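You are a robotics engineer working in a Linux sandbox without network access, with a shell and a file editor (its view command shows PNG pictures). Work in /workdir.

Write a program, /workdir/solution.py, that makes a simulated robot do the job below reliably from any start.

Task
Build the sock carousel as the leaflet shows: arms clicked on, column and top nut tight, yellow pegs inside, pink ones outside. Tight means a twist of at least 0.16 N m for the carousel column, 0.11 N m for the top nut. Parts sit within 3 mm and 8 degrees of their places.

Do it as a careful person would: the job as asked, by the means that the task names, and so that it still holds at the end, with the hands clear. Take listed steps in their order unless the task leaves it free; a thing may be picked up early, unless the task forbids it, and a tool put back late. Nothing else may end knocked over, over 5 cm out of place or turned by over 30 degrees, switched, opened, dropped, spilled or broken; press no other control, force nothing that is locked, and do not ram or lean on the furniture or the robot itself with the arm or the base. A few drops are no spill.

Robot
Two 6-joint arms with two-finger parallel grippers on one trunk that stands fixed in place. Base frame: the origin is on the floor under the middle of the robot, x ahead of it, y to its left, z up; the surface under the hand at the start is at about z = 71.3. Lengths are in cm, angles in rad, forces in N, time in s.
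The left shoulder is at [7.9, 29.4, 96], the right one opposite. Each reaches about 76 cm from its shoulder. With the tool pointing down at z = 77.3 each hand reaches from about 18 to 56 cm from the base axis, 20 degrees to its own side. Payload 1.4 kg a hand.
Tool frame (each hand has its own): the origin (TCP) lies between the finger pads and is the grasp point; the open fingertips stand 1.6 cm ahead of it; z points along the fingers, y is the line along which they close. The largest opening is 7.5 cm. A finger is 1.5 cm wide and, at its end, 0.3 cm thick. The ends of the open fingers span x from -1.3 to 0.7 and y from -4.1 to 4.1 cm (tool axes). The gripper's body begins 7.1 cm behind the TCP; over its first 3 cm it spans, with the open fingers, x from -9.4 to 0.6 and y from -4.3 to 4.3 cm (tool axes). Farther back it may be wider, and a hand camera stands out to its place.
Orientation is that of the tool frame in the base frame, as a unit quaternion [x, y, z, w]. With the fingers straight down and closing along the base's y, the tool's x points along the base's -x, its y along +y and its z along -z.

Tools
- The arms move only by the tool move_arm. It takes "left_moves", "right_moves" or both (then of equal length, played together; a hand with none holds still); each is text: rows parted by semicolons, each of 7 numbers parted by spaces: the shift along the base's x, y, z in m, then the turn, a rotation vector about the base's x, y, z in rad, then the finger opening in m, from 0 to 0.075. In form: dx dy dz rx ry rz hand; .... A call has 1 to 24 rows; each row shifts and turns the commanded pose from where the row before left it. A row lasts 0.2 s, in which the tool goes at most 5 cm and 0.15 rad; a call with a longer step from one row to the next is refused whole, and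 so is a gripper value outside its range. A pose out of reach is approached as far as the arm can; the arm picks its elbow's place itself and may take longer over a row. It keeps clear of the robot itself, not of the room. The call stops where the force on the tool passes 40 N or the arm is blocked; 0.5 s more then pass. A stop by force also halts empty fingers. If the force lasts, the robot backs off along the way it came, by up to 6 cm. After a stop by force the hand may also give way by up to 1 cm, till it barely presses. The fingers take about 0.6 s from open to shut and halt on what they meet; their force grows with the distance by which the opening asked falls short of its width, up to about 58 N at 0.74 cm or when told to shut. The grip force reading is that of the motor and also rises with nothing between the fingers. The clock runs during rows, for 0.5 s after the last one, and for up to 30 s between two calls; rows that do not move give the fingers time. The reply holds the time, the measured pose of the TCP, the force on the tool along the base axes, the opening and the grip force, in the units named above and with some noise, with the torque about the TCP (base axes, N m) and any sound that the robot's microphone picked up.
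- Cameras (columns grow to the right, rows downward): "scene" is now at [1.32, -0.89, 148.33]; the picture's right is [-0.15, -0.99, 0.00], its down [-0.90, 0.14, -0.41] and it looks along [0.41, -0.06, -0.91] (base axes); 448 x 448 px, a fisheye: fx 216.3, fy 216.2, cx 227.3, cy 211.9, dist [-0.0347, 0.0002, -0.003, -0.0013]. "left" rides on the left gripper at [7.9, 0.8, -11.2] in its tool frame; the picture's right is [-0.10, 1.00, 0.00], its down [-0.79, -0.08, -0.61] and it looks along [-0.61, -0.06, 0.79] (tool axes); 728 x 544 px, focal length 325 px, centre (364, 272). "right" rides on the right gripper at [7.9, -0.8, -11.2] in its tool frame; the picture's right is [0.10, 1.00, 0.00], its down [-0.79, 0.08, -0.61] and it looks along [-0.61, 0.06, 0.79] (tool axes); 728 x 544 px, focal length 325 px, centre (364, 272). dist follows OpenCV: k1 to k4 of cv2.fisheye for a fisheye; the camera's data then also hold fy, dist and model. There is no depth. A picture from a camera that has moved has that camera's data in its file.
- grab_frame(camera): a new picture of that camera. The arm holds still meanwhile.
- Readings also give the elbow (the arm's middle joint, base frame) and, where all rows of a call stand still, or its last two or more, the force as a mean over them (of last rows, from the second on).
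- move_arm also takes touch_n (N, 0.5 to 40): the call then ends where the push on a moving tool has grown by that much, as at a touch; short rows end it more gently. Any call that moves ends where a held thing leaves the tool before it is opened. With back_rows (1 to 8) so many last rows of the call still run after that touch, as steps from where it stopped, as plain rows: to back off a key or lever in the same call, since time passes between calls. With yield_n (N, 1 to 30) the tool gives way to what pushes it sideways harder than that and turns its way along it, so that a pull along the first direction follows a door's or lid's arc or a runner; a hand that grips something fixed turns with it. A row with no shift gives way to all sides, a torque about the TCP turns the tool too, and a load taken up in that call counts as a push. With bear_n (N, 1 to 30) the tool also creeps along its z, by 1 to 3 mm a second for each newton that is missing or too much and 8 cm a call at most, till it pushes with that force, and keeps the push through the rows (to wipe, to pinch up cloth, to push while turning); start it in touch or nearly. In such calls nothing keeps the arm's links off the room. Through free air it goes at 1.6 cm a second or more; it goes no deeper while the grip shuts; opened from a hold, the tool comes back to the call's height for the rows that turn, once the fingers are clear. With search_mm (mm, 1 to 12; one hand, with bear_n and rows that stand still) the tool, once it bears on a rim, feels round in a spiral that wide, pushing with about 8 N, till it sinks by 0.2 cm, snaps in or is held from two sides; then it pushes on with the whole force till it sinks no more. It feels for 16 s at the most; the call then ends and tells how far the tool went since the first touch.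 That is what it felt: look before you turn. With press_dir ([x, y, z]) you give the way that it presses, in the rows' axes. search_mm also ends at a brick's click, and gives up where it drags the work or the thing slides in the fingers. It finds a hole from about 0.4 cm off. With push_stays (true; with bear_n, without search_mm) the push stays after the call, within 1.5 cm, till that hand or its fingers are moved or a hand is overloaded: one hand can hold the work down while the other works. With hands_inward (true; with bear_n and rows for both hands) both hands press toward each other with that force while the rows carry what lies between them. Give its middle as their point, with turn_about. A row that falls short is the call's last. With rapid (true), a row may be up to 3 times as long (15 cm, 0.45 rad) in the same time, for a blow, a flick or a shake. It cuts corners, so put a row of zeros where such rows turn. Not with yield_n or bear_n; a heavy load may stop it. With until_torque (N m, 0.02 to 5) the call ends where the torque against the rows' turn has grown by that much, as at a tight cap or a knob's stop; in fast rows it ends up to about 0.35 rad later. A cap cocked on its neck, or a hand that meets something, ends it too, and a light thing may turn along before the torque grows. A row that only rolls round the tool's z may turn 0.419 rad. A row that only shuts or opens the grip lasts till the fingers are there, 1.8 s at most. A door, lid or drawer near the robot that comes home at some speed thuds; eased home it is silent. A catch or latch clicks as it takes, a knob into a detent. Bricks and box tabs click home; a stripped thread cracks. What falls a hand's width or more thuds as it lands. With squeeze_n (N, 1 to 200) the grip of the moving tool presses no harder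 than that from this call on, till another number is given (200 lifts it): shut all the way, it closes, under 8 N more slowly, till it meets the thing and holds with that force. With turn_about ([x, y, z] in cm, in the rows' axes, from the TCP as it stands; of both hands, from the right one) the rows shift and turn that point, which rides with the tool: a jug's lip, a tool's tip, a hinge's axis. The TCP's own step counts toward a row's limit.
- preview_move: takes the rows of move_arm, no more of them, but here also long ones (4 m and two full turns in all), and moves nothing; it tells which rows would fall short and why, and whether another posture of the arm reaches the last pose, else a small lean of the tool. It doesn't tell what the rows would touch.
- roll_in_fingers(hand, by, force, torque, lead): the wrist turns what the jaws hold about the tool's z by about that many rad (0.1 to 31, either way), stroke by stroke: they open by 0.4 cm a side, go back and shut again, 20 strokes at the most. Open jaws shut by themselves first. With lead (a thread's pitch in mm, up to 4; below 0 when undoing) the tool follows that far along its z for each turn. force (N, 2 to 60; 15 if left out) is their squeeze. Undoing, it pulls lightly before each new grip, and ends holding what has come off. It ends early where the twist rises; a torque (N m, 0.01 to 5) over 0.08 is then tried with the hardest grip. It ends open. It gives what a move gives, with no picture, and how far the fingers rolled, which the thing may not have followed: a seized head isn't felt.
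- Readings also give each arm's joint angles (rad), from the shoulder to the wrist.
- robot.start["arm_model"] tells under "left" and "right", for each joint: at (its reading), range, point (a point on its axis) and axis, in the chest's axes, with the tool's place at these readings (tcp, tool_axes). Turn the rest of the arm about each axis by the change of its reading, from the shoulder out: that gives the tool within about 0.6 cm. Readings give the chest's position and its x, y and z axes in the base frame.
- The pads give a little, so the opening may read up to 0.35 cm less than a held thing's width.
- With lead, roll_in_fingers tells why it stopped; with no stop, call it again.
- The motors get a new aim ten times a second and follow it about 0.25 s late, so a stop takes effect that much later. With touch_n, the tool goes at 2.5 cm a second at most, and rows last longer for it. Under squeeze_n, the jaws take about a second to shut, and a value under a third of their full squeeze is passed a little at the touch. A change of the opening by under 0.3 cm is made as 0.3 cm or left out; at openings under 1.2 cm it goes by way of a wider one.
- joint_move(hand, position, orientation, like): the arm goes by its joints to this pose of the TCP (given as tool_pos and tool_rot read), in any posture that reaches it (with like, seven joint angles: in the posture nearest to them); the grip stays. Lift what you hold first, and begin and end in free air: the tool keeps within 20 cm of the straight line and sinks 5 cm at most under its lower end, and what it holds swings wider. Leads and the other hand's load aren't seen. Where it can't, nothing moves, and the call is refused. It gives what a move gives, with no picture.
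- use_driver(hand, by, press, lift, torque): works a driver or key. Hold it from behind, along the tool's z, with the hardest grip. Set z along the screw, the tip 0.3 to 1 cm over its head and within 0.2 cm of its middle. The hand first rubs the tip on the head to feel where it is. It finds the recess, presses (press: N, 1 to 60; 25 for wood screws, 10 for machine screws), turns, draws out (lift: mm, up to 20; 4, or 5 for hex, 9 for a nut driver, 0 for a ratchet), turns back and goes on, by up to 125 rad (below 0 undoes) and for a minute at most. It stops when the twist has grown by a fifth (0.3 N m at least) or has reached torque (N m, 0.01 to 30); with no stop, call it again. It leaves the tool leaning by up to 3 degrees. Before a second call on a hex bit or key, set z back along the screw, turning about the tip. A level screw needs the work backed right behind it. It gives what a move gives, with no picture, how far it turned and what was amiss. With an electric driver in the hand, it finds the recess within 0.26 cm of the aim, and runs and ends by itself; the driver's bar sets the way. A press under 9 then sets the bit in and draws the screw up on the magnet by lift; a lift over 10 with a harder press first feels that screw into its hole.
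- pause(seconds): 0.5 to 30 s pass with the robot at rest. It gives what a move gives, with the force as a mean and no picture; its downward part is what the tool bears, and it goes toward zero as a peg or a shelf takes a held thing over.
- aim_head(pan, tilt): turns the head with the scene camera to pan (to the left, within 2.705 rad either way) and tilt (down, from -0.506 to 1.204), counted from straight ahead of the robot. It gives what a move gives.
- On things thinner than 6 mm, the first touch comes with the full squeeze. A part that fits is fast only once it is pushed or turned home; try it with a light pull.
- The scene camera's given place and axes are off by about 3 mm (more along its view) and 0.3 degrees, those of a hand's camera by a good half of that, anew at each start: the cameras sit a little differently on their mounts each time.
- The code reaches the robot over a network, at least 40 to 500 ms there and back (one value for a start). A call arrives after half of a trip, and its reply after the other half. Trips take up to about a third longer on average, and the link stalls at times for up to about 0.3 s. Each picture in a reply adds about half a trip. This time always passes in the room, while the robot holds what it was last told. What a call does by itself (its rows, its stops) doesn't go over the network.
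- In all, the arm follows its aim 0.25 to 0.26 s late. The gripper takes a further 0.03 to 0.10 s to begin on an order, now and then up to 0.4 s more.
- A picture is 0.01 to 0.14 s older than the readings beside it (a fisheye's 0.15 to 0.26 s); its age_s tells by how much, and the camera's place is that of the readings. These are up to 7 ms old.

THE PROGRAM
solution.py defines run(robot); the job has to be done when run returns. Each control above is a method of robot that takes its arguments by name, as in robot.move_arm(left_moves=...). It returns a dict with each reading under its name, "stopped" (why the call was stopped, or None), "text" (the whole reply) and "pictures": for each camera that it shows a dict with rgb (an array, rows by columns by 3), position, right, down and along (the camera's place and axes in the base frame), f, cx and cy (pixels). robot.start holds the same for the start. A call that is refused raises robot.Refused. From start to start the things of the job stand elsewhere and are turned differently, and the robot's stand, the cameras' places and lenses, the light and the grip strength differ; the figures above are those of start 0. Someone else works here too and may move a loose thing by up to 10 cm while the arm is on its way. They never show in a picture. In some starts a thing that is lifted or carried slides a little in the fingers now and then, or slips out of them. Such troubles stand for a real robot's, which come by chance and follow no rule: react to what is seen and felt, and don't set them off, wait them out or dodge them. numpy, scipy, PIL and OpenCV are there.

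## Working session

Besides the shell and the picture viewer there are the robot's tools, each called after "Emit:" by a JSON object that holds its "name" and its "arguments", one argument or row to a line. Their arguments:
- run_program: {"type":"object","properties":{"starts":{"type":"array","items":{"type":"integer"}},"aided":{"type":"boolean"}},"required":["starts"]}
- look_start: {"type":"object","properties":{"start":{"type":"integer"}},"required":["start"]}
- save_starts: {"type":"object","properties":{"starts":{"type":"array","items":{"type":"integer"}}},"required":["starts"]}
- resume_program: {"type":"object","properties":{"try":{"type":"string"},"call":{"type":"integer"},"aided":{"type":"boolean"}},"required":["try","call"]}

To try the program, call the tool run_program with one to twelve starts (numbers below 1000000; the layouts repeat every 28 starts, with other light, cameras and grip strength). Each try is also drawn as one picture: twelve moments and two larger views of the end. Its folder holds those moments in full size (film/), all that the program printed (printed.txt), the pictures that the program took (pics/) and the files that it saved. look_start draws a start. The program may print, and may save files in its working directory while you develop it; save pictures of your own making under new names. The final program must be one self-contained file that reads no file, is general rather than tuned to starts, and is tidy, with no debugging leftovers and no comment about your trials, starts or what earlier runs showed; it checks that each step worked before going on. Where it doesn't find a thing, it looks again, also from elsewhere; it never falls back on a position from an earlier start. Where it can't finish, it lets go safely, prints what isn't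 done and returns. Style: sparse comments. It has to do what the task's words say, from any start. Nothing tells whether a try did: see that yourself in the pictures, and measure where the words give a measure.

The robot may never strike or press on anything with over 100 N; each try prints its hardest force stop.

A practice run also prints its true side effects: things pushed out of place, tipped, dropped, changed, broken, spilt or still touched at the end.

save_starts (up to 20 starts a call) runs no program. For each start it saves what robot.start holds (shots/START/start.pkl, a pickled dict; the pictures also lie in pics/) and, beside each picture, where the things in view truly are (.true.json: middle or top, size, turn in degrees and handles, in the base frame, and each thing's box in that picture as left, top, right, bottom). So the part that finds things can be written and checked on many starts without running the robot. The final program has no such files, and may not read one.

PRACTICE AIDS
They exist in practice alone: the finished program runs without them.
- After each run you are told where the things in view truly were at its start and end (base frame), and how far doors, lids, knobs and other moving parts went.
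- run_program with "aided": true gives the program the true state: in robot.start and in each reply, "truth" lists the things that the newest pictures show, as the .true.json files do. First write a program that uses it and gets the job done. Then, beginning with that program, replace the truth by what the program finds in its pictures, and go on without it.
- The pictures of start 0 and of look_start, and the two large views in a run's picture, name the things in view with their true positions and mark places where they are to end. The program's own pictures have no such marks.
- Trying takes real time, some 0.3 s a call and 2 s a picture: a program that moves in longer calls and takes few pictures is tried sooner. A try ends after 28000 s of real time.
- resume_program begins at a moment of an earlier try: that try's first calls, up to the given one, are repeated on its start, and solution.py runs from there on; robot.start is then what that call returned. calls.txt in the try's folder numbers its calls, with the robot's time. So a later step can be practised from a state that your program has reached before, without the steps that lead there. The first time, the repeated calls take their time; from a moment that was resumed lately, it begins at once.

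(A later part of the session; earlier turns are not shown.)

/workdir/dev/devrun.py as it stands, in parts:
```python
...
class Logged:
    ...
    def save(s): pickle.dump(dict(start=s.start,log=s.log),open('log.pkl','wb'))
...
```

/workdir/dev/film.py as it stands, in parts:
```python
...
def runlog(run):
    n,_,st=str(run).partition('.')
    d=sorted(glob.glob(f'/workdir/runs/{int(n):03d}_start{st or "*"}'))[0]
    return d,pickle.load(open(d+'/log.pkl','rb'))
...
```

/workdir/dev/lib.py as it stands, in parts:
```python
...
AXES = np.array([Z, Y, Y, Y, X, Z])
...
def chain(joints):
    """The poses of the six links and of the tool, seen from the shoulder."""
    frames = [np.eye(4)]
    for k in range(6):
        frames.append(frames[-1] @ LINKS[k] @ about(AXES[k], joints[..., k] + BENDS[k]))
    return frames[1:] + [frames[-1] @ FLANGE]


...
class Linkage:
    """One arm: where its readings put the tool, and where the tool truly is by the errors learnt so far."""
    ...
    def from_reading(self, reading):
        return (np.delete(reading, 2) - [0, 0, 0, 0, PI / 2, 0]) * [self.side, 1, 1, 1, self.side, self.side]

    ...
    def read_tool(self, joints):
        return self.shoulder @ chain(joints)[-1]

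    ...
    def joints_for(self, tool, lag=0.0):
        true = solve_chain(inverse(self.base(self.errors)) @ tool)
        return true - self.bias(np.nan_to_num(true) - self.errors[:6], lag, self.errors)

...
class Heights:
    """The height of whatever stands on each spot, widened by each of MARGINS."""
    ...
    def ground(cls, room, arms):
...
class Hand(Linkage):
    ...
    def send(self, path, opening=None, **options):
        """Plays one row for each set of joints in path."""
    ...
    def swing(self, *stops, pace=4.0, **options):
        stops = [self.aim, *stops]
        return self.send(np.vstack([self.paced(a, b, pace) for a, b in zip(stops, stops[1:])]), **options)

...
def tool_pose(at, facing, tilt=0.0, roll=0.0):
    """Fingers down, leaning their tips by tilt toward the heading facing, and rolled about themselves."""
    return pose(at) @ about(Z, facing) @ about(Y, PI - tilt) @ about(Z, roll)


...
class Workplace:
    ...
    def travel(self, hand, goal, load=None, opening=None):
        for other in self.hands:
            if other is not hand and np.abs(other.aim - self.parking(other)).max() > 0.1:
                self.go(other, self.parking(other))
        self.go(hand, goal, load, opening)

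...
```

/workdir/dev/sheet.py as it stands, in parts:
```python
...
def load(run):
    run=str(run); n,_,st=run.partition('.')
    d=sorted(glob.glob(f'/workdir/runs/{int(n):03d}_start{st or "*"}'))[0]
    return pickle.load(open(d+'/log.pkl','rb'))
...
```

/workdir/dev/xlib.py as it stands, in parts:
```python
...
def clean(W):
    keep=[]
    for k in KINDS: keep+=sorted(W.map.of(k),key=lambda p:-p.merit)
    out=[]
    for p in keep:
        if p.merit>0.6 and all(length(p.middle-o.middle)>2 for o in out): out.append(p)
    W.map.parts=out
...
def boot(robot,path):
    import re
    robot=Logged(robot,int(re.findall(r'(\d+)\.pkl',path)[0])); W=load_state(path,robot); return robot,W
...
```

```bash
cd /workdir && cat dev/devrun.py dev/xlib.py dev/x1.py dev/x2.py dev/film.py dev/t_map.py dev/build.py; ls runs/013_start1; tail -30 runs/013_start1/calls.txt | cut -c1-300
```

```text
import pickle,time,sys,io,traceback
np.set_printoptions(precision=2,suppress=True,linewidth=200)
class Logged:
    def __init__(s,robot,base=0):
        s._r=robot; s.start=robot.start; s.Refused=robot.Refused; s.log=[]; s.n=base; s.truth=robot.start.get('truth')
    def __getattr__(s,name):
        def f(**kw):
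            try: r=getattr(s._r,name)(**kw)
            except s.Refused as e:
                s.n+=1; s.log.append(dict(kind=name,kw=kw,refused=str(e),n=s.n)); raise
            s.n+=1; s.truth=r.get('truth',s.truth); d=dict(r)
            if d.get('pictures'): d['pictures']={c:dict(p,rgb=cv2.imencode('.png',p['rgb'])[1]) for c,p in d['pictures'].items()}
            s.log.append(dict(kind=name,kw=kw,r=d,n=s.n)); return r
        return f
    def save(s): pickle.dump(dict(start=s.start,log=s.log),open('log.pkl','wb'))
def _registry():
    g=globals(); reg={'kind%d'%i:k for i,k in enumerate(KINDS)}
    reg.update({'cls'+n:v for n,v in g.items() if isinstance(v,type) and v.__module__==Hand.__module__})
    return reg
def dump_state(obj,name):
    reg={id(v):k for k,v in _registry().items()}
    class P(pickle.Pickler):
        def persistent_id(s,o):
            if isinstance(o,Logged): return 'robot'
            if isinstance(o,(Picture,Heights)): return 'none'
            return reg.get(id(o))
    P(open(name,'wb')).dump(obj)
def load_state(name,robot):
    reg=_registry(); reg['robot']=robot; reg['none']=None
    class U(pickle.Unpickler):
        def persistent_load(s,k): return reg[k]
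    return U(open(name,'rb')).load()
def true_things(robot,word): return [t for t in robot.truth or [] if word in t['name']]
def say(h,tag,robot=None,word=None):
    r=h.reply; t=r['text']; extra=[l for l in t.split('\n') if not l.startswith(('left','right','time','chest','head'))]
    print('[%d] %s t=%.1f tcp'%(h.robot.n,tag,r['time_s']),h.here[:3,3],'lag',(h.joints-h.aim)*100,'w %.2f F'%h.width,h.force,'T',r[h.name+'_torque'],'|',r['stopped'],' '.join(extra)[:330])
    if word:
        for x in true_things(h.robot,word): print('      ',x['name'],x['centre'],x['yaw'],x['tilt'],x['foot_top_z'])
def clean(W):
    keep=[]
    for k in KINDS: keep+=sorted(W.map.of(k),key=lambda p:-p.merit)
    out=[]
    for p in keep:
        if p.merit>0.6 and all(length(p.middle-o.middle)>2 for o in out): out.append(p)
    W.map.parts=out
def grab(W,h,part,src,G,width,spare=1.6):
    tool=src@G
    W.travel(h,h.joints_for(tool@pose(-6*Z)),opening=min(7.5,width+spare)); h.settle(tool@pose(-6*Z),0.4,1)
    pic,S=W.scan(h)
    s=min([s for s in S if s.kind is part.kind],key=lambda s:length(s.frame[:3,3]-part.frame[:3,3]),default=None)
    fr=part.kind.like(s.frame,src) if s else src
    print('sight',s and s.score,gap(fr,src)); tool=fr@G
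    h.slide(gap(tool@pose(-2*Z),h.here)); print(h.settle(tool@pose(-2*Z),0.2,2))
    h.slide(gap(tool,h.here),1.0); print(h.settle(tool,0.15,2)); say(h,'at')
    h.stay(1,0); say(h,'shut')
    held=inverse(h.here)@fr
    W.map.parts=[p for p in W.map.parts if length(p.middle-part.middle)>1.5]
    h.slide([0,0,5]); say(h,'lift',word=part.kind.name.split()[-1] if part.kind in(COLUMN,HUB,NUT) else None)
    return held
def best_plan(W,part,grips,goals,hands=None,rise=4):
    H=W.heights(without=[part]); best=(np.inf,)
    for h in hands or W.hands:
        tools=part.frame@grips.frames
        c1=W.rate(h,tools,-6*tools[:,:3,2],grips.widths,H,1.6)+grips.costs+np.abs(grips.leans)
        for goal in goals:
            i=np.flatnonzero(np.isfinite(c1))
            if not len(i): break
            c=c1[i]+W.rate(h,goal@grips.frames[i],rise*Z,grips.widths[i],H,0.6)
            if c.min()<best[0]: best=(c.min(),h,grips[i[c.argmin()]],goal)
    print('plan',best[0],*((best[1].name,best[2].leans,best[1].joints_for(best[3]@best[2].frames)) if len(best)>1 else ()))
    return best[1:]
def boot(robot,path):
    import re
    robot=Logged(robot,int(re.findall(r'(\d+)\.pkl',path)[0])); W=load_state(path,robot); return robot,W
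def fetch(W,part,goals,grips,word=None):
    for hop in range(4):
        m=W.plan(part,goals,grips); h=m.hand
        print('MOVE',m.cost,h.name,np.degrees(m.grip.leans),m.final,m.target[:3,3])
        held=grab(W,h,part,m.source,m.grip.frames[0],m.grip.widths[0]); h.look()
        load=carry(held,cloud(part.kind.shape,0.8))
        tool=m.target@inverse(held)
        W.travel(h,h.joints_for(shifted(tool,4*Z)),load)
        if m.final: return h,held,m
        h.slide(gap(shifted(tool,1*Z),h.here)); h.settle(shifted(tool,1*Z)); h.look(); say(h,'over',word=word)
        h.slide([0,0,-1.6],1.0,touch_n=5); say(h,'touch',word=word)
        h.stay(1,m.grip.widths[0]+2); say(h,'open',word=word)
        W.map.parts.append(Part(part.kind,m.target,rest=m.target))
        h.slide(-7*h.here[:3,2]); pic,S=W.scan(h); say(h,'back',word=word)
        part=min(W.map.of(part.kind),key=lambda p:length(p.frame[:3,3]-m.target[:3,3]))
def report(W,robot):
    for q in W.map.parts: print('  %-11s'%q.kind.name,q.middle,'%.0f'%(heading(q.frame[:3,0 if q.upright else 2])*57.3),q.upright,q.looks,'%.2f'%q.merit)
def run(robot):
    robot=Logged(robot)
    try:
        t=time.process_time()
        W=Workplace(robot)
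        for h in W.hands: W.survey(h,8); print(h.name,h.errors*100,robot.n,time.process_time()-t)
        report(W,robot)
        dump_state(W,'state_%d.pkl'%robot.n)
        import os; print(os.getcwd(),os.path.exists('/workdir/dev/lib.py'),os.listdir('..')[:10])
        h=W.hands[1]
        q=h.joints_for(tool_pose((38,-10,92),0.5))
        for k in range(2):
            qq=q+k*0.1
            T=h.read_tool(qq)
            r=robot.joint_move(hand=h.name,position=list(T[:3,3]),orientation=list(Rotation.from_matrix(T[:3,:3]).as_quat()),like=list(h.to_reading(qq))); h.note(r); h.aim=qq
            print(r['text'][:300],'\n',(h.joints-h.aim)*100)
            h.stay(1); print((h.joints-h.aim)*100,h.reply['time_s'])
            h.slide([0,0,3]); print((h.joints-h.aim)*100,h.reply['time_s'])
            h.slide([0,0,-3]); print((h.joints-h.aim)*100,h.reply['time_s'])
    except Exception: traceback.print_exc(file=sys.stdout)
    robot.save()
def run(robot):
    robot,W=boot(robot,'/workdir/runs/010_start1/state_39.pkl')
    try:
        clean(W); W.ground=Heights.ground(W.room,W.hands); col=W.map.of(COLUMN)[0]; foot=W.map.of(FOOT)[0]
        h,held,m=fetch(W,col,variants(COLUMN,shifted(foot.frame,STUD_TOP*Z)),COLUMN_GRIP,'column')
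        tool=m.target@inverse(held)
        h.slide(gap(shifted(tool,.5*Z),h.here)); print(h.settle(shifted(tool,.5*Z))); h.look(); say(h,'over',word='carousel ')
        W.held=held; W.h=h; dump_state(W,'state_%d.pkl'%robot.n)
        h.stay(4,bear_n=8,search_mm=4); say(h,'search',word='column'); h.look()
        for k in range(3):
            h.note(robot.roll_in_fingers(hand=h.name,by=12,force=20,torque=0.2,lead=1.5)); say(h,'roll',word='column'); say(h,'',word='foot'); h.look()
    except Exception: traceback.print_exc(file=sys.stdout)
    robot.save()
"""python3 dev/film.py RUN 'call numbers' ncols scale box"""
import pickle,sys,cv2,numpy as np,glob
def runlog(run):
    n,_,st=str(run).partition('.')
    d=sorted(glob.glob(f'/workdir/runs/{int(n):03d}_start{st or "*"}'))[0]
    return d,pickle.load(open(d+'/log.pkl','rb'))
def shots(L):
    for e in L['log']:
        for c,p in (e.get('r',{}).get('pictures') or {}).items(): yield e['n'],c,p,e
def dec(p): return dict(p,rgb=cv2.imdecode(p['rgb'],1))
if __name__=='__main__':
    d,L=runlog(sys.argv[1]); P=list(shots(L)); print([n for n,*_ in P])
    want=eval(sys.argv[2]); nc=int(sys.argv[3]); sc=float(sys.argv[4]); x0,y0,x1,y1=eval(sys.argv[5]) if len(sys.argv)>5 else (0,0,728,420)
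    ims=[]
    for k,(n,c,p,e) in enumerate(P):
        if n in want or k-len(P) in want:
            im=dec(p)['rgb'][...,::-1]
            if im.shape[1]!=728: im=cv2.copyMakeBorder(im,0,96,0,280,0)
            im=cv2.resize(im[y0:y1,x0:x1],None,fx=sc,fy=sc,interpolation=cv2.INTER_CUBIC if sc>1 else cv2.INTER_AREA)
            cv2.putText(im,'%d %s'%(n,c[0]),(5,20),0,0.6,(0,255,255),2); ims.append(im)
    while len(ims)%nc: ims.append(np.zeros_like(ims[0]))
    cv2.imwrite('/workdir/dev/a.png',np.vstack([np.hstack(ims[i:i+nc]) for i in range(0,len(ims),nc)]))
import sys,time,pickle; sys.path.insert(0,'/workdir/dev')
from t_room import *
np.set_printoptions(precision=3,suppress=True,linewidth=200)
run=sys.argv[1]; idx=eval(sys.argv[2]); L=load(run); P=pics(L); st=L[0]['r']
arms={h:Linkage(h,st) for h in('left','right')}
print({k:v for k,v in P[1][1].items() if k!='rgb'}, st['left_tool_rot'])
for h,a in arms.items(): print(gap(a.read_tool(a.from_reading(st[h+'_joint angles'])),read_pose(st,h)),a.low,a.high,a.mount[:3,3])
p=plan_view(P[0][1]); room=Room(p); M=Map(room,list(arms.values())); p.view=View(None,None,None,p.camera)
M.absorb(p,detect(p,room,0.3),0.3); print(len(M.parts),room.frame[:3,3],room.low,room.high,room.half)
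ims=[]; n={h:0 for h in arms}
for i in idx:
    h,shot,e=P[i]; a=arms[h]; t=time.time()
    p=hand_picture(shot,a,a.from_reading(e['qc'][h]),7.5); slack=1.0 if n[h]<2 else 0.6 if n[h]<5 else 0.25
    S=detect(p,room,slack); t1=time.time(); M.absorb(p,S,slack); M.adjust(); n[h]+=len(p.view.notes)>=2
    print(i,h,len(S),len(p.view.notes),len(M.parts),'%.2f %.2f'%(t1-t,time.time()-t1))
    im=show(p,S); im[~p.free]//=2; ims.append(cv2.resize(im,None,fx=.7,fy=.7,interpolation=cv2.INTER_AREA))
while len(ims)%4: ims.append(0*ims[0])
cv2.imwrite('dev/a.png',np.vstack([np.hstack(ims[i:i+4]) for i in range(0,min(len(ims),12),4)]))
TR={}
for i in idx:
    for t in P[i][2]['r']['truth']: TR[(t['name'],tuple(np.round(np.array(t['centre'])/0.5)))]=t
for q in M.parts:
    t=min(TR.values(),key=lambda t:length(q.middle-t['centre']))
    yaw=heading(q.frame[:3,0 if q.upright else 2])*57.3
    print('%-11s'%q.kind.name,q.middle,q.middle-t['centre'],'%.1f'%(wrap(yaw-t['yaw'],360/q.kind.fold) if q.kind.fold else wrap(yaw-t['yaw'],360)*(q.kind is COLUMN)),q.looks,'%.2f'%q.merit,t['name'],t['tilt'])
V,_=pickle.load(open(f'dev/pnp{run}.pkl','rb'))
for h,a in arms.items():
    E=[]
    for v in V:
        if v['h']==h and v['good']>0.6 and v['n']>150:
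            p=hand_picture(P[v['i']][1],a,a.from_reading(v['qc']),7.5); E.append(gap(p.camera@inverse(a.mount),v['C']@inverse(a.mount)))
    E=np.array(E)*[1,1,1,57,57,57]; print(h,len(E),np.median(E,0),1.48*np.median(abs(E-np.median(E,0)),0)); print(a.errors)
import glob,sys,types
def source(extra=()):
    return ''.join(open(f).read() for f in sorted(glob.glob('/workdir/dev/src/[a-z]_*.py'))+list(extra))
def module():
    open('/workdir/dev/lib.py','w').write(source())
if __name__=='__main__':
    module(); open('/workdir/solution.py','w').write(source(sys.argv[1:]).rstrip()+'\n')
calls.txt
film
film.png
log.pkl
pics
printed.txt
solution.py
state_99.pkl
78 134.1 s grab_frame
79 135.7 s move_arm
80 136.7 s move_arm
81 138.2 s move_arm
82 138.3 s grab_frame
83 143.9 s move_arm
84 144.9 s move_arm
85 145.0 s grab_frame
86 146.7 s move_arm
87 147.5 s move_arm
88 148.4 s move_arm
89 149.4 s move_arm
90 150.3 s move_arm
91 151.3 s move_arm
92 152.6 s move_arm
93 152.7 s grab_frame
94 158.0 s move_arm
95 159.1 s move_arm
96 160.0 s move_arm
97 160.9 s move_arm
98 161.7 s move_arm
99 161.8 s grab_frame
100 180.6 s move_arm
101 180.8 s grab_frame
102 217.2 s roll_in_fingers
103 217.3 s grab_frame
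104 283.8 s roll_in_fingers
105 283.9 s grab_frame
106 316.8 s roll_in_fingers
107 317.0 s grab_frame
```

View /workdir/start0/pics/000_scene.png

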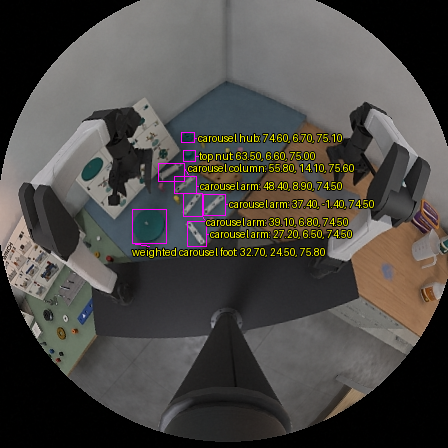

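```bash
cd /workdir && cat > dev/txt.py <<'E'
import sys; sys.path.insert(0,'/workdir/dev')
from film import *
d,L=runlog(sys.argv[1]); want=eval(sys.argv[2])
for e in L['log']:
    if e['n'] in want:
        print('=====',e['n'],e['kind'],{k:(v if len(str(v))<200 else str(v)[:200]) for k,v in e['kw'].items()})
        if 'r' in e:
            print(e['r']['text'][:int(sys.argv[3]) if len(sys.argv)>3 else 2000])
            if len(sys.argv)>4:
                for t in e['r'].get('truth') or []:
                    if sys.argv[4] in t['name']: print(t)
        else: print(e['refused'])
E
python3 dev/txt.py 13 "[100,102,104]" 2500 carousel | cut -c1-900; cat runs/013_start1/printed.txt | tail -40 | cut -c1-400
```

```text
===== 100 move_arm {'right_moves': '0.000000 0.000000 0.000000 0.000000 0.000000 0.000000 0.000000; 0.000000 0.000000 0.000000 0.000000 0.000000 0.000000 0.000000; 0.000000 0.000000 0.000000 0.000000 0.000000 0.000000 0.000000; 0.000000', 'bear_n': 8, 'search_mm': 4}
time_s: 180.6
left_tool_pos: [12.97, 47.25, 101.61]
left_tool_rot: [-0.56, 0.828, -0.007, -0.001]
left_wrist_force: [0.2, 0.0, -0.7]
left_mean force: [0.03, -0.08, -0.12]
left_torque: [-0.03, 0.01, 0.02]
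left_gripper_width: 7.5
left_grip_force: 0.1
left_joint angles: [-1.196, -0.141, 0.0, 1.815, 1.478, 1.56, -0.007]
left_elbow: [5.41, 28.39, 122.1]
right_tool_pos: [37.65, 6.18, 83.98]
right_tool_rot: [0.93, -0.366, 0.012, -0.028]
right_wrist_force: [0.4, 2.3, 8.5]
right_mean force: [-0.68, 0.64, 7.83]
right_torque: [-0.17, 0.06, 0.03]
right_gripper_width: 2.98
right_grip_force: 55.0
right_joint angles: [0.946, 0.873, 0.0, 1.138, 1.07, 1.581, -1.447]
right_elbow: [19.0, -12.01, 113.01]
right joints allow a turn about the tool's z of: [3.665, -0.524]
the right tool went since the first touch: [0.06, -0.01, -0.27]
chest position: [-0.01, 0.02, 95.99]
chest axes: [[1.0, 0.0, 0.0001], [0.0, 1.0, 0.0], [-0.0001, 0.0, 1.0]]
head pan, tilt: [-0.152, 0.949]
{'name': 'weighted carousel foot', 'centre': [37.8, 6.1, 75.8], 'size': [13.2, 13.2, 3.6], 'yaw': -91.0, 'tilt': 0, 'foot_top_z': [74.0, 77.6]}
{'name': 'carousel hub', 'centre': [48.3, -24.1, 75.1], 'size': [5.8, 5.8, 2.1], 'yaw': -125.0, 'tilt': 0, 'foot_top_z': [74.0, 76.1]}
{'name': 'carousel arm', 'centre': [23.7, -17.2, 74.5], 'size': [9.8, 1.8, 1.0], 'yaw': -106.0, 'tilt': 0, 'foot_top_z': [74.0, 75.0]}
{'name': 'carousel arm', 'centre': [30.4, -15.8, 74.5], 'size': [9.8, 1.8, 1.0], 'yaw': -90.0, 'tilt': 0, 'foot_top_z': [74.0, 75.0]}
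{'name': 'carousel arm', 'centre': [36.0, -13.1, 74.5], 'size': [9.8, 1.8, 1.0], 'yaw': -89.0, 'tilt': 0, 'foot_top_z': [74.0, 75.0]}
{'name': 'carousel arm', 'centre': [46.2, -9.7, 74.5], 'size': [9.8, 1.8, 1.0], 'yaw': -100.0, 'tilt': 0, 'foot_top_z': [74.0, 75.0]}
{'name': 'carousel column', 'centre': [37.8, 6.1, 82.5], 'size': [3.4, 3.4, 11.9], 'yaw': 86.0, 'tilt': 0, 'foot_top_z': [76.6, 88.5]}
{'name': 'carousel leaflet', 'centre': [64.5, -4.4, 87.3], 'size': [42.0, 19.3, 26.5], 'yaw': -88.0, 'tilt': 0, 'foot_top_z': [74.0, 100.5]}
===== 102 roll_in_fingers {'hand': 'right', 'by': 12, 'force': 20, 'torque': 0.2, 'lead': 1.5}
time_s: 217.2
left_tool_pos: [12.97, 47.25, 101.61]
left_tool_rot: [-0.56, 0.828, -0.007, -0.001]
left_wrist_force: [-0.3, 0.1, -0.4]
left_torque: [0.0, -0.01, -0.02]
left_gripper_width: 7.5
left_grip_force: 0.1
left_joint angles: [-1.196, -0.141, 0.0, 1.815, 1.478, 1.56, -0.007]
left_elbow: [5.41, 28.39, 122.1]
right_tool_pos: [37.67, 6.75, 82.33]
right_tool_rot: [0.595, 0.803, 0.001, -0.017]
right_wrist_force: [1.9, 1.5, 1.7]
right_torque: [-0.02, -0.09, 0.04]
right_gripper_width: 2.75
right_grip_force: 16.3
right_joint angles: [0.768, 0.867, 0.0, 1.218, 1.061, 1.538, 2.042]
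right_elbow: [21.91, -14.62, 113.11]
chest position: [-0.0, 0.02, 95.99]
chest axes: [[1.0, 0.0, 0.0], [0.0, 1.0, 0.0], [0.0, 0.0, 1.0]]
head pan, tilt: [-0.152, 0.949]
fingers rolled: 3.63
strokes: 5
stopped: the arm has no room for the strokes
{'name': 'weighted carousel foot', 'centre': [37.8, 6.1, 75.8], 'size': [13.2, 13.2, 3.6], 'yaw': -91.0, 'tilt': 0, 'foot_top_z': [74.0, 77.6]}
{'name': 'carousel hub', 'centre': [48.3, -24.1, 75.1], 'size': [5.8, 5.8, 2.1], 'yaw': -125.0, 'tilt': 0, 'foot_top_z': [74.0, 76.1]}
{'name': 'carousel arm', 'centre': [23.7, -17.2, 74.5], 'size': [9.8, 1.8, 1.0], 'yaw': -106.0, 'tilt': 0, 'foot_top_z': [74.0, 75.0]}
{'name': 'carousel arm', 'centre': [30.4, -15.8, 74.5], 'size': [9.8, 1.8, 1.0], 'yaw': -90.0, 'tilt': 0, 'foot_top_z': [74.0, 75.0]}
{'name': 'carousel arm', 'centre': [36.0, -13.1, 74.5], 'size': [9.8, 1.8, 1.0], 'yaw': -89.0, 'tilt': 0, 'foot_top_z': [74.0, 75.0]}
{'name': 'carousel arm', 'centre': [46.2, -9.7, 74.5], 'size': [9.8, 1.8, 1.0], 'yaw': -100.0, 'tilt': 0, 'foot_top_z': [74.0, 75.0]}
{'name': 'carousel column', 'centre': [37.8, 6.1, 82.5], 'size': [3.4, 3.4, 11.9], 'yaw': -104.0, 'tilt': 0, 'foot_top_z': [76.5, 88.4]}
{'name': 'carousel leaflet', 'centre': [64.5, -4.4, 87.3], 'size': [42.0, 19.3, 26.5], 'yaw': -88.0, 'tilt': 0, 'foot_top_z': [74.0, 100.5]}
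===== 104 roll_in_fingers {'hand': 'right', 'by': 12, 'force': 20, 'torque': 0.2, 'lead': 1.5}
time_s: 283.8
left_tool_pos: [13.0, 47.28, 101.61]
left_tool_rot: [-0.559, 0.829, -0.007, -0.001]
left_wrist_force: [-0.1, 0.4, -0.9]
left_mean force: [-0.03, -0.18, -0.29]
left_torque: [0.0, -0.02, -0.02]
left_gripper_width: 7.5
left_grip_force: 0.0
left_joint angles: [-1.194, -0.141, 0.0, 1.815, 1.478, 1.56, -0.007]
left_elbow: [5.41, 28.39, 122.1]
right_tool_pos: [37.85, 7.16, 82.72]
right_tool_rot: [0.595, 0.803, 0.006, -0.02]
right_wrist_force: [-0.9, -0.6, 1.2]
right_mean force: [-1.3, -1.14, 1.18]
right_torque: [0.0, 0.02, 0.02]
right_gripper_width: 7.5
right_grip_force: 0.1
right_joint angles: [0.768, 0.873, 0.0, 1.197, 1.068, 1.531, 2.044]
right_elbow: [22.01, -14.61, 113.01]
chest position: [-0.0, 0.02, 95.99]
chest axes: [[1.0, 0.0, 0.0], [0.0, 1.0, 0.0], [0.0, 0.0, 1.0]]
head pan, tilt: [-0.152, 0.949]
fingers rolled: 0.052
strokes: 3
{'name': 'weighted carousel foot', 'centre': [37.8, 6.1, 75.8], 'size': [13.2, 13.2, 3.6], 'yaw': -91.0, 'tilt': 0, 'foot_top_z': [74.0, 77.6]}
{'name': 'carousel hub', 'centre': [48.3, -24.1, 75.1], 'size': [5.8, 5.8, 2.1], 'yaw': -125.0, 'tilt': 0, 'foot_top_z': [74.0, 76.1]}
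{'name': 'carousel arm', 'centre': [23.7, -17.2, 74.5], 'size': [9.8, 1.8, 1.0], 'yaw': -106.0, 'tilt': 0, 'foot_top_z': [74.0, 75.0]}
{'name': 'carousel arm', 'centre': [30.4, -15.8, 74.5], 'size': [9.8, 1.8, 1.0], 'yaw': -90.0, 'tilt': 0, 'foot_top_z': [74.0, 75.0]}
{'name': 'carousel arm', 'centre': [36.0, -13.1, 74.5], 'size': [9.8, 1.8, 1.0], 'yaw': -89.0, 'tilt': 0, 'foot_top_z': [74.0, 75.0]}
{'name': 'carousel arm', 'centre': [46.2, -9.7, 74.5], 'size': [9.8, 1.8, 1.0], 'yaw': -100.0, 'tilt': 0, 'foot_top_z': [74.0, 75.0]}
{'name': 'carousel column', 'centre': [37.8, 6.1, 82.5], 'size': [3.4, 3.4, 11.9], 'yaw': -96.0, 'tilt': 0, 'foot_top_z': [76.5, 88.4]}
{'name': 'carousel leaflet', 'centre': [64.5, -4.4, 87.3], 'size': [42.0, 19.3, 26.5], 'yaw': -88.0, 'tilt': 0, 'foot_top_z': [74.0, 100.5]}
[78] over t=133.9 tcp [ 38.52 -44.94  80.67] lag [ 0.54 -2.34  0.69  8.04 -5.47  0.4 ] w 2.50 F [-1.9  1.9  5. ] T [0.09, 0.09, -0.03] | None 
       carousel column [38.4, -44.7, 80.0] -76.0 1 [74.0, 85.9]
[79] touch t=135.7 tcp [ 38.67 -45.06  80.73] lag [0. 0. 0. 0. 0. 0.] w 2.50 F [ 0.7 -0.2  1.8] T [-0.02, 0.01, -0.05] | stopped in row 2 (right hand): the force on the tool changed by as much as was asked; the commanded pose now lies on the row's line, as far along as the tool got stopped in row 2 (right hand): the force on the tool changed by as much as was asked; the commanded pose now lies on 
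       carousel column [38.6, -44.7, 79.9] -77.0 1 [74.0, 85.9]
[80] open t=136.7 tcp [ 38.65 -45.08  80.73] lag [-0.04  0.02 -0.03  0.06  0.02 -0.06] w 4.70 F [-0.4 -0.5  0.1] T [0.08, 0.02, -0.06] | None 
       carousel column [38.5, -44.7, 79.9] -77.0 0 [74.0, 85.9]
[82] back t=138.2 tcp [ 35.86 -50.34  84.48] lag [ 0.49 -2.47  1.33 -2.94 -0.45  1.37] w 4.70 F [-2.1  4.2  0.4] T [0.02, -0.05, -0.06] | None 
       carousel column [38.5, -44.7, 79.9] -77.0 0 [74.0, 85.9]
MOVE 0.8506868634647584 right [0.] True [38.13  6.11 77.6 ]
sight 0.8962433079294153 [ 0.01 -0.24 -0.   -0.    0.   -0.  ]
[-0.31  0.13  0.16  0.01  0.01 -0.01]
[-0.04  0.08  0.02  0.    0.   -0.  ]
[90] at t=150.3 tcp [ 38.89 -44.96  81.78] lag [-0.12 -2.98  1.45 -1.25 -0.37 -1.27] w 4.20 F [1.1 0.1 1.5] T [0.05, 0.02, -0.03] | None 
[91] shut t=151.3 tcp [ 38.98 -44.92  81.77] lag [ 0.03 -2.96  1.41 -1.47 -0.22 -1.3 ] w 2.98 F [ 1.9 -1.4  3.7] T [0.01, 0.02, 0.02] | None 
[92] lift t=152.6 tcp [ 38.66 -44.71  84.72] lag [ 0.12  0.9   4.23 -5.31 -0.2  -1.25] w 2.98 F [-0.5 -0.5 -1.7] T [0.03, -0.05, 0.06] | None 
       carousel column [38.2, -44.6, 82.8] -77.0 1 [76.8, 88.8]
[-0.17  0.07  0.39  0.    0.    0.  ]
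[99] over t=161.7 tcp [38.2   6.11 85.44] lag [-0.5  -0.92  4.48 -4.15 -3.14 -2.53] w 2.98 F [ 1.3  2.6 -0.8] T [0.06, 0.02, 0.05] | None 
       weighted carousel foot [37.8, 6.1, 75.8] -91.0 0 [74.0, 77.6]
       carousel hub [48.3, -24.1, 75.1] -125.0 0 [74.0, 76.1]
       carousel arm [23.7, -17.2, 74.5] -106.0 0 [74.0, 75.0]
       carousel arm [30.4, -15.8, 74.5] -90.0 0 [74.0, 75.0]
       carousel arm [36.0, -13.1, 74.5] -89.0 0 [74.0, 75.0]
       carousel arm [46.2, -9.7, 74.5] -100.0 0 [74.0, 75.0]
       carousel column [37.8, 6.1, 83.6] 87.0 0 [77.7, 89.5]
       carousel leaflet [64.5, -4.4, 87.3] -88.0 0 [74.0, 100.5]
[100] search t=180.6 tcp [38.04  6.23 83.96] lag [  0.89  -4.91  18.57 -19.11   0.88   1.32] w 2.98 F [0.4 2.3 8.5] T [-0.17, 0.06, 0.03] | None the right tool went since the first touch: [0.06, -0.01, -0.27]
       carousel column [37.8, 6.1, 82.5] 86.0 0 [76.6, 88.5]
[102] roll t=217.2 tcp [38.16  6.57 82.06] lag [-17.04  -5.59  26.87 -20.35  -3.45 350.13] w 2.75 F [1.9 1.5 1.7] T [-0.02, -0.09, 0.04] | the arm has no room for the strokes fingers rolled: 3.63 strokes: 5 stopped: the arm has no room for the strokes
       carousel column [37.8, 6.1, 82.5] -104.0 0 [76.5, 88.4]
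[102]  t=217.2 tcp [38.16  6.57 82.06] lag [-17.04  -5.59  26.87 -20.35  -3.45 350.13] w 2.75 F [1.9 1.5 1.7] T [-0.02, -0.09, 0.04] | the arm has no room for the strokes fingers rolled: 3.63 strokes: 5 stopped: the arm has no room for the strokes
       weighted carousel foot [37.8, 6.1, 75.8] -91.0 0 [74.0, 77.6]
[104] roll t=283.8 tcp [38.33  6.99 82.44] lag [-16.94  -5.1   24.6  -19.45  -4.21 350.24] w 7.50 F [-0.9 -0.6  1.2] T [0.0, 0.02, 0.02] | None fingers rolled: 0.052 strokes: 3
       carousel column [37.8, 6.1, 82.5] -96.0 0 [76.5, 88.4]
[104]  t=283.8 tcp [38.33  6.99 82.44] lag [-16.94  -5.1   24.6  -19.45  -4.21 350.24] w 7.50 F [-0.9 -0.6  1.2] T [0.0, 0.02, 0.02] | None fingers rolled: 0.052 strokes: 3
       weighted carousel foot [37.8, 6.1, 75.8] -91.0 0 [74.0, 77.6]
[106] roll t=316.8 tcp [38.02  7.09 82.13] lag [-16.81  -2.9   21.89 -16.67  -5.65 350.03] w 2.75 F [4.7 4.8 1.7] T [-0.09, 0.05, 0.01] | the arm has no room for the strokes fingers rolled: 0.052 strokes: 3 stopped: the arm has no room for the strokes
       carousel column [37.8, 6.1, 82.5] -92.0 0 [76.5, 88.4]
[106]  t=316.8 tcp [38.02  7.09 82.13] lag [-16.81  -2.9   21.89 -16.67  -5.65 350.03] w 2.75 F [4.7 4.8 1.7] T [-0.09, 0.05, 0.01] | the arm has no room for the strokes fingers rolled: 0.052 strokes: 3 stopped: the arm has no room for the strokes
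       weighted carousel foot [37.8, 6.1, 75.8] -91.0 0 [74.0, 77.6]
```

```bash
cd /workdir && cat > dev/x3.py <<'E'
def run(robot):
    robot,W=boot(robot,'/workdir/runs/010_start1/state_39.pkl')
    try:
        clean(W); W.ground=Heights.ground(W.room,W.hands); h=W.hands[1]; rng=np.random.default_rng(0)
        q0=h.joints_for(tool_pose((34,-8,93),0.6)); W.travel(h,q0); print(q0)
        out={}
        R=[]
        for d in [1]*26+[-1]*40+[1]*30:
            h.send((h.aim+d*np.array([.001,.003,.003,.003,.003,.003]))[None]); R.append(np.r_[h.aim,h.joints,h.force,h.reply['right_torque']])
        out['ramp']=np.array(R)
        for name,amp,n in (('d1',np.array([.012,.05,.04,.04,.03,.03]),22),('d2',np.array([.02,.08,.06,.06,.04,.04]),22),('d3',np.array([.012,.05,.04,.04,.03,.03]),10)):
            R=[]
            for k in range(6):
                h.swing(q0+rng.normal(size=6)*0.06); h.swing(q0); a=h.joints-q0
                w=(-1.)**np.arange(n)*np.linspace(1,0.15,n)
                h.send(np.vstack([q0+np.outer(w,amp),q0]),rapid=True); R.append(np.r_[a,h.joints-q0])
            print(name,h.reply['time_s']); print(np.array(R)*100)
        pickle.dump(out,open('out.pkl','wb'))
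    except Exception: traceback.print_exc(file=sys.stdout)
    robot.save()
E
python3 dev/build.py dev/devrun.py dev/xlib.py dev/x3.py
```

```text
(no output)
```

Emit:
{"name": "resume_program", "arguments": {
  "try": "010_start1",
  "call": 39,
  "aided": true
}}

```text
start 1: the program ran to its end; ended at 284 s after 151 calls; force stops 0; side effects: none; picture: runs/014_start1/film.png
truly, at the start (base frame, cm): weighted carousel foot middle [37.8, 6.1, 75.8], turned -91.0 degrees; carousel hub middle [48.3, -24.1, 75.1], turned -125.0 degrees; carousel arm middle [23.7, -17.2, 74.5], turned -106.0 degrees; carousel arm middle [30.4, -15.8, 74.5], turned -90.0 degrees; carousel arm middle [36.0, -13.1, 74.5], turned -89.0 degrees; carousel arm middle [46.2, -9.7, 74.5], turned -100.0 degrees; yellow sock peg middle [44.6, -32.5, 76.6], turned 139.0 degrees; yellow sock peg middle [20.9, -27.7, 76.6], turned 162.0 degrees; yellow sock peg middle [41.3, -15.9, 76.6], turned 88.0 degrees; yellow sock peg middle [38.8, -22.3, 76.6], turned 23.0 degrees; pink sock peg middle [32.1, -8.1, 76.6], turned 170.0 degrees; pink sock peg middle [41.5, -10.3, 76.6], turned 174.0 degrees; pink sock peg middle [47.9, -37.4, 76.6], turned -103.0 degrees; carousel column middle [26.3, -3.3, 75.6], turned -171.0 degrees; top nut middle [63.9, -34.8, 75.0], turned -179.0 degrees; peg block middle [32.5, -29.5, 75.2], turned -90.0 degrees
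truly, at the end (base frame, cm): weighted carousel foot middle [37.8, 6.1, 75.8], turned -91.0 degrees; carousel hub middle [48.3, -24.1, 75.1], turned -125.0 degrees; carousel arm middle [23.7, -17.2, 74.5], turned -106.0 degrees; carousel arm middle [30.4, -15.8, 74.5], turned -90.0 degrees; carousel arm middle [36.0, -13.1, 74.5], turned -89.0 degrees; carousel arm middle [46.2, -9.7, 74.5], turned -100.0 degrees; yellow sock peg middle [44.6, -32.5, 76.6], turned 139.0 degrees; yellow sock peg middle [41.3, -15.9, 76.6], turned 88.0 degrees; yellow sock peg middle [38.8, -22.3, 76.6], turned 23.0 degrees; pink sock peg middle [32.1, -8.1, 76.6], turned 170.0 degrees; pink sock peg middle [41.5, -10.3, 76.6], turned 174.0 degrees; carousel column middle [26.3, -3.3, 75.6], turned -171.0 degrees; peg block middle [32.5, -29.5, 75.2], turned -90.0 degrees; carousel leaflet middle [64.5, -4.4, 87.3], turned -88.0 degrees; winch bridge middle [38.5, 47.0, 74.4], turned -90.0 degrees; guide roller middle [37.5, 60.5, 75.3], turned -90.0 degrees
[ 0.65  0.5   1.4   1.24 -0.03  0.06]
d1 212.7
[[ 0.37  1.79  2.25  0.32 -1.08  1.65  0.47  0.86 -0.54  0.76  0.41  0.76]
 [ 0.33  3.24 -1.77 -0.76 -1.16  0.62  0.34  0.79 -0.52 -0.14  0.13  0.01]
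 [ 0.06  0.83 -1.37 -0.51 -1.35 -0.43  0.33  0.21  0.55  0.2   0.04 -0.01]
 [ 1.08  2.79  0.39  1.99 -1.19  1.27  0.43  0.69  0.62 -0.11  0.15  0.34]
 [ 0.75  0.7  -1.56 -1.35 -0.91  0.91  0.49  0.68 -0.31  0.21  0.18  0.15]
 [-0.06  0.78 -0.41  0.71  0.41  1.3  -0.    0.57  0.03  0.12  0.55  0.3 ]]
d2 255.7
[[-0.44  0.64  1.24  1.08 -1.39  2.08  0.45  0.28 -0.93  0.48  0.46 -0.07]
 [ 0.65  2.95 -0.04 -0.65  2.92  3.29  0.52  0.84  0.45  0.24  0.45  0.62]
 [ 0.44  1.62  0.66 -1.66  0.36  1.61  0.19 -0.32  0.33 -0.11  0.65 -0.07]
 [ 0.02 -0.21  1.33  1.51 -1.85 -1.01  0.23 -0.27  0.53 -0.06  0.32  0.15]
 [-0.12 -2.06  0.63 -0.88  0.4  -0.6   0.49 -0.07  0.52  0.08  0.62  0.4 ]
 [ 0.72  2.71  1.22 -1.71  0.6   1.44  0.43  0.66  0.36  0.51  0.46  0.33]]
d3 284.2
[[ 0.48 -1.37  0.45 -1.89 -1.31  1.92  0.44  1.37 -0.04  0.31  0.19  0.97]
 [ 0.53  2.4  -0.05 -0.02 -0.89 -1.31  0.45  1.5  -0.69  0.76  0.01  0.34]
 [ 0.12  1.84 -0.15  2.76 -1.35  2.6   0.08  1.2  -1.1   0.91  0.22  0.62]
 [-0.12  3.13 -1.59 -0.8   0.1   2.27 -0.05  2.13 -1.1   0.88  0.32  0.67]
 [ 0.16 -1.63 -0.47 -1.87  1.27  1.97  0.22  0.66  0.92 -0.06  0.45  0.95]
 [ 0.31 -1.63  1.19 -1.36 -1.49  1.48  0.36  0.8   0.58 -0.43  0.04  0.45]]
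```

```bash
cd /workdir && cat > dev/plot.py <<'E'
import numpy as np,cv2
def plots(series,nc=3,w=480,h=300,name='/workdir/dev/a.png'):
    ims=[]
    for title,curves in series:
        im=np.full((h,w,3),255,np.uint8); A=np.vstack([np.c_[x,y] for x,y in curves]); lo,hi=A.min(0),A.max(0); hi=hi+1e-9
        for k,(x,y) in enumerate(curves):
            P=((np.c_[x,y]-lo)/(hi-lo)*[w-60,-(h-50)]+[50,h-25]).astype(int); c=[(200,0,0),(0,0,200),(0,140,0),(0,0,0),(200,0,200),(0,160,200)][k%6]
            cv2.polylines(im,[P],False,c,1,cv2.LINE_AA)
            for p in P: cv2.circle(im,tuple(map(int,p)),2,c,-1)
        for t,p in ((title,(60,14)),('%.3g'%hi[1],(0,30)),('%.3g'%lo[1],(0,h-25)),('%.3g'%lo[0],(45,h-8)),('%.3g'%hi[0],(w-50,h-8))): cv2.putText(im,t,p,0,0.45,(0,0,0),1,cv2.LINE_AA)
        ims.append(im)
    while len(ims)%nc: ims.append(ims[0]*0)
    cv2.imwrite(name,np.vstack([np.hstack(ims[i:i+nc]) for i in range(0,len(ims),nc)]))
E
python3 - <<'E'
import sys,pickle; sys.path.insert(0,'dev')
from plot import *
R=pickle.load(open('runs/014_start1/out.pkl','rb'))['ramp']
plots([('j%d'%k,[((R[:,k]-R[0,k])*100,(R[:,6+k]-R[0,k])*100)]) for k in range(6)])
E
```

```text
(no output)
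```

View /workdir/dev/a.png

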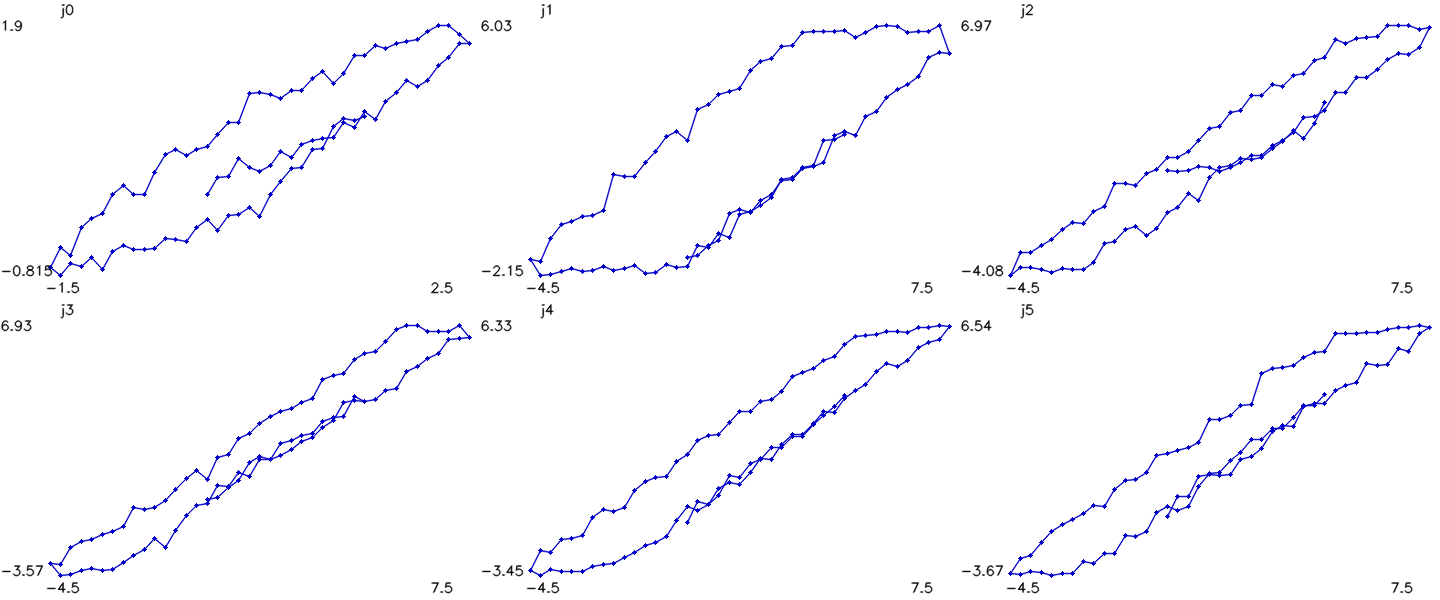

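```bash
cd /workdir && python3 - <<'E'
import sys,pickle; sys.path.insert(0,'dev')
from plot import *
from film import *
from lib import *
np.set_printoptions(precision=3,suppress=True,linewidth=200)
d,L=runlog(14); R=pickle.load(open('runs/014_start1/out.pkl','rb'))['ramp']
E=[e for e in L['log'] if e['kind']=='move_arm']
print(len(E),[ (e['n'],e['kw']['right_moves'].count(';')) for e in E[:4] if 'right_moves' in e['kw']])
E=[e for e in E if 'right_moves' in e['kw'] and e['kw']['right_moves'].count(';')==0][:96]
st=pickle.load(open('shots/1/start.pkl','rb')); a=Linkage('right',st)
P=np.array([e['r']['right_tool_pos'] for e in E]); J=np.array([a.from_reading(e['r']['right_joint angles']) for e in E])
S=[('j%d'%k,[((R[:,k]-R[0,k])*100,(J[:,k]-R[0,k])*100),((R[:,k]-R[0,k])*100,(R[:,6+k]-R[0,k])*100)]) for k in range(6)]
Tc=a.read_tool(R[:,:6])[:,:3,3]
S+=[('p%d'%k,[(np.arange(96),P[:,k]-Tc[:,k])]) for k in range(3)]
plots(S)
print((J-R[:,6:12]).std(0)*100,(J-R[:,6:12]).mean(0)*100)
print(np.diff(P,axis=0)[45:65])
print(np.array([e['r']['right_tool_rot'] for e in E[26:32]]))
E
```

```text
151 [(40, 10), (41, 0), (42, 0), (43, 0)]
[0.072 0.099 0.141 0.133 0.103 0.096] [-0.001  0.01   0.028 -0.026 -0.001  0.011]
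[[0.06 0.13 0.03]
 [0.2  0.07 0.11]
 [0.25 0.19 0.16]
 [0.09 0.05 0.09]
 [0.18 0.19 0.28]
 [0.02 0.05 0.03]
 [0.07 0.11 0.08]
 [0.21 0.19 0.24]
 [0.07 0.06 0.08]
 [0.09 0.03 0.14]
 [0.23 0.17 0.21]
 [0.01 0.05 0.03]
 [0.29 0.23 0.48]
 [0.03 0.03 0.03]
 [0.07 0.09 0.08]
 [0.15 0.1  0.16]
 [0.1  0.02 0.08]
 [0.15 0.05 0.22]
 [0.14 0.12 0.24]
 [0.18 0.16 0.21]]
[[-0.266  0.958 -0.055 -0.088]
 [-0.267  0.958 -0.054 -0.087]
 [-0.267  0.958 -0.054 -0.087]
 [-0.267  0.958 -0.053 -0.087]
 [-0.267  0.958 -0.053 -0.087]
 [-0.267  0.958 -0.053 -0.087]]
```

View /workdir/dev/a.png

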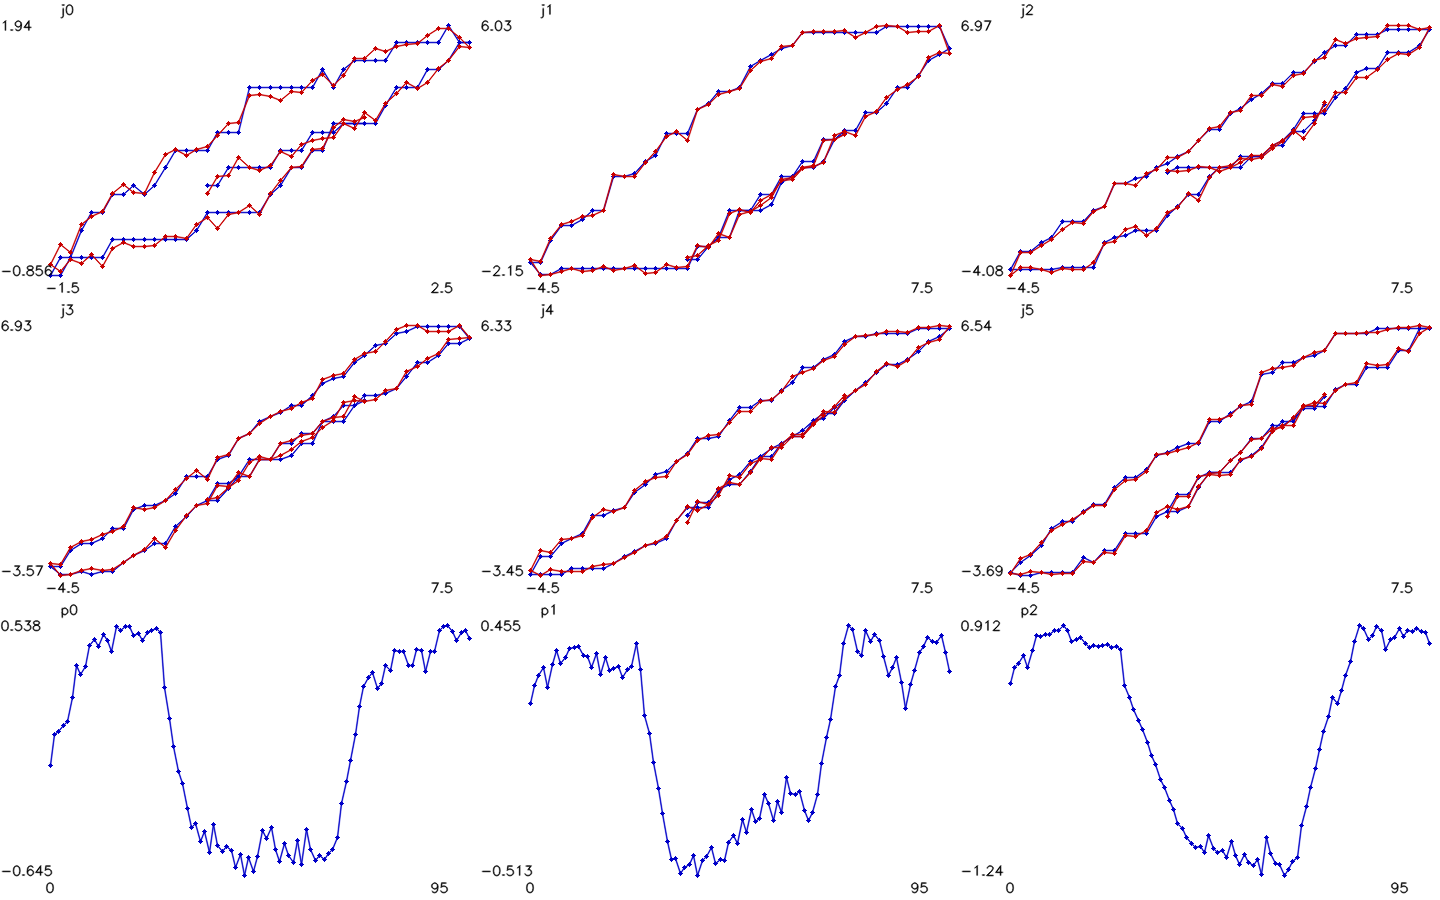

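```bash
cd /workdir && python3 - <<'E'
import sys,pickle; sys.path.insert(0,'dev')
from plot import *
from lib import *
np.set_printoptions(precision=3,suppress=True,linewidth=200)
R=pickle.load(open('runs/014_start1/out.pkl','rb'))['ramp']
q=R[:,6:12]; lag=q-R[:,:6]; F=R[:,12:15]; T=R[:,15:18]
links=chain(q); tcp=links[-1][:,:3,3]
tau=np.stack([((np.cross((tcp-links[k][:,:3,3])/100,F)+T)*(links[k][:,:3,:3]@AXES[k])).sum(1) for k in range(6)],1)
S=[]
for k in range(6):
    p=np.polyfit(tau[:,k],lag[:,k],1); print(k,'kp',1/p[0],'off',p[1],'res',(lag[:,k]-np.polyval(p,tau[:,k])).std())
    S.append(('j%d'%k,[(lag[:,k]*100,tau[:,k])]))
plots(S)
E
```

```text
0 kp 60.185124607767264 off 0.00020555487387976184 res 0.003804920777044184
1 kp 29.00097566056382 off -0.0011011393391562587 res 0.011712226083132575
2 kp 98.2207613643748 off -0.002706749142270046 res 0.009460215098834178
3 kp -138.82462613840843 off 0.0012593171155052829 res 0.00783834789213472
4 kp -25.449904123397744 off -0.0017253985125982693 res 0.010256056711324034
5 kp 8.033917508433767 off 0.0001204954712905798 res 0.005805585328756563
```

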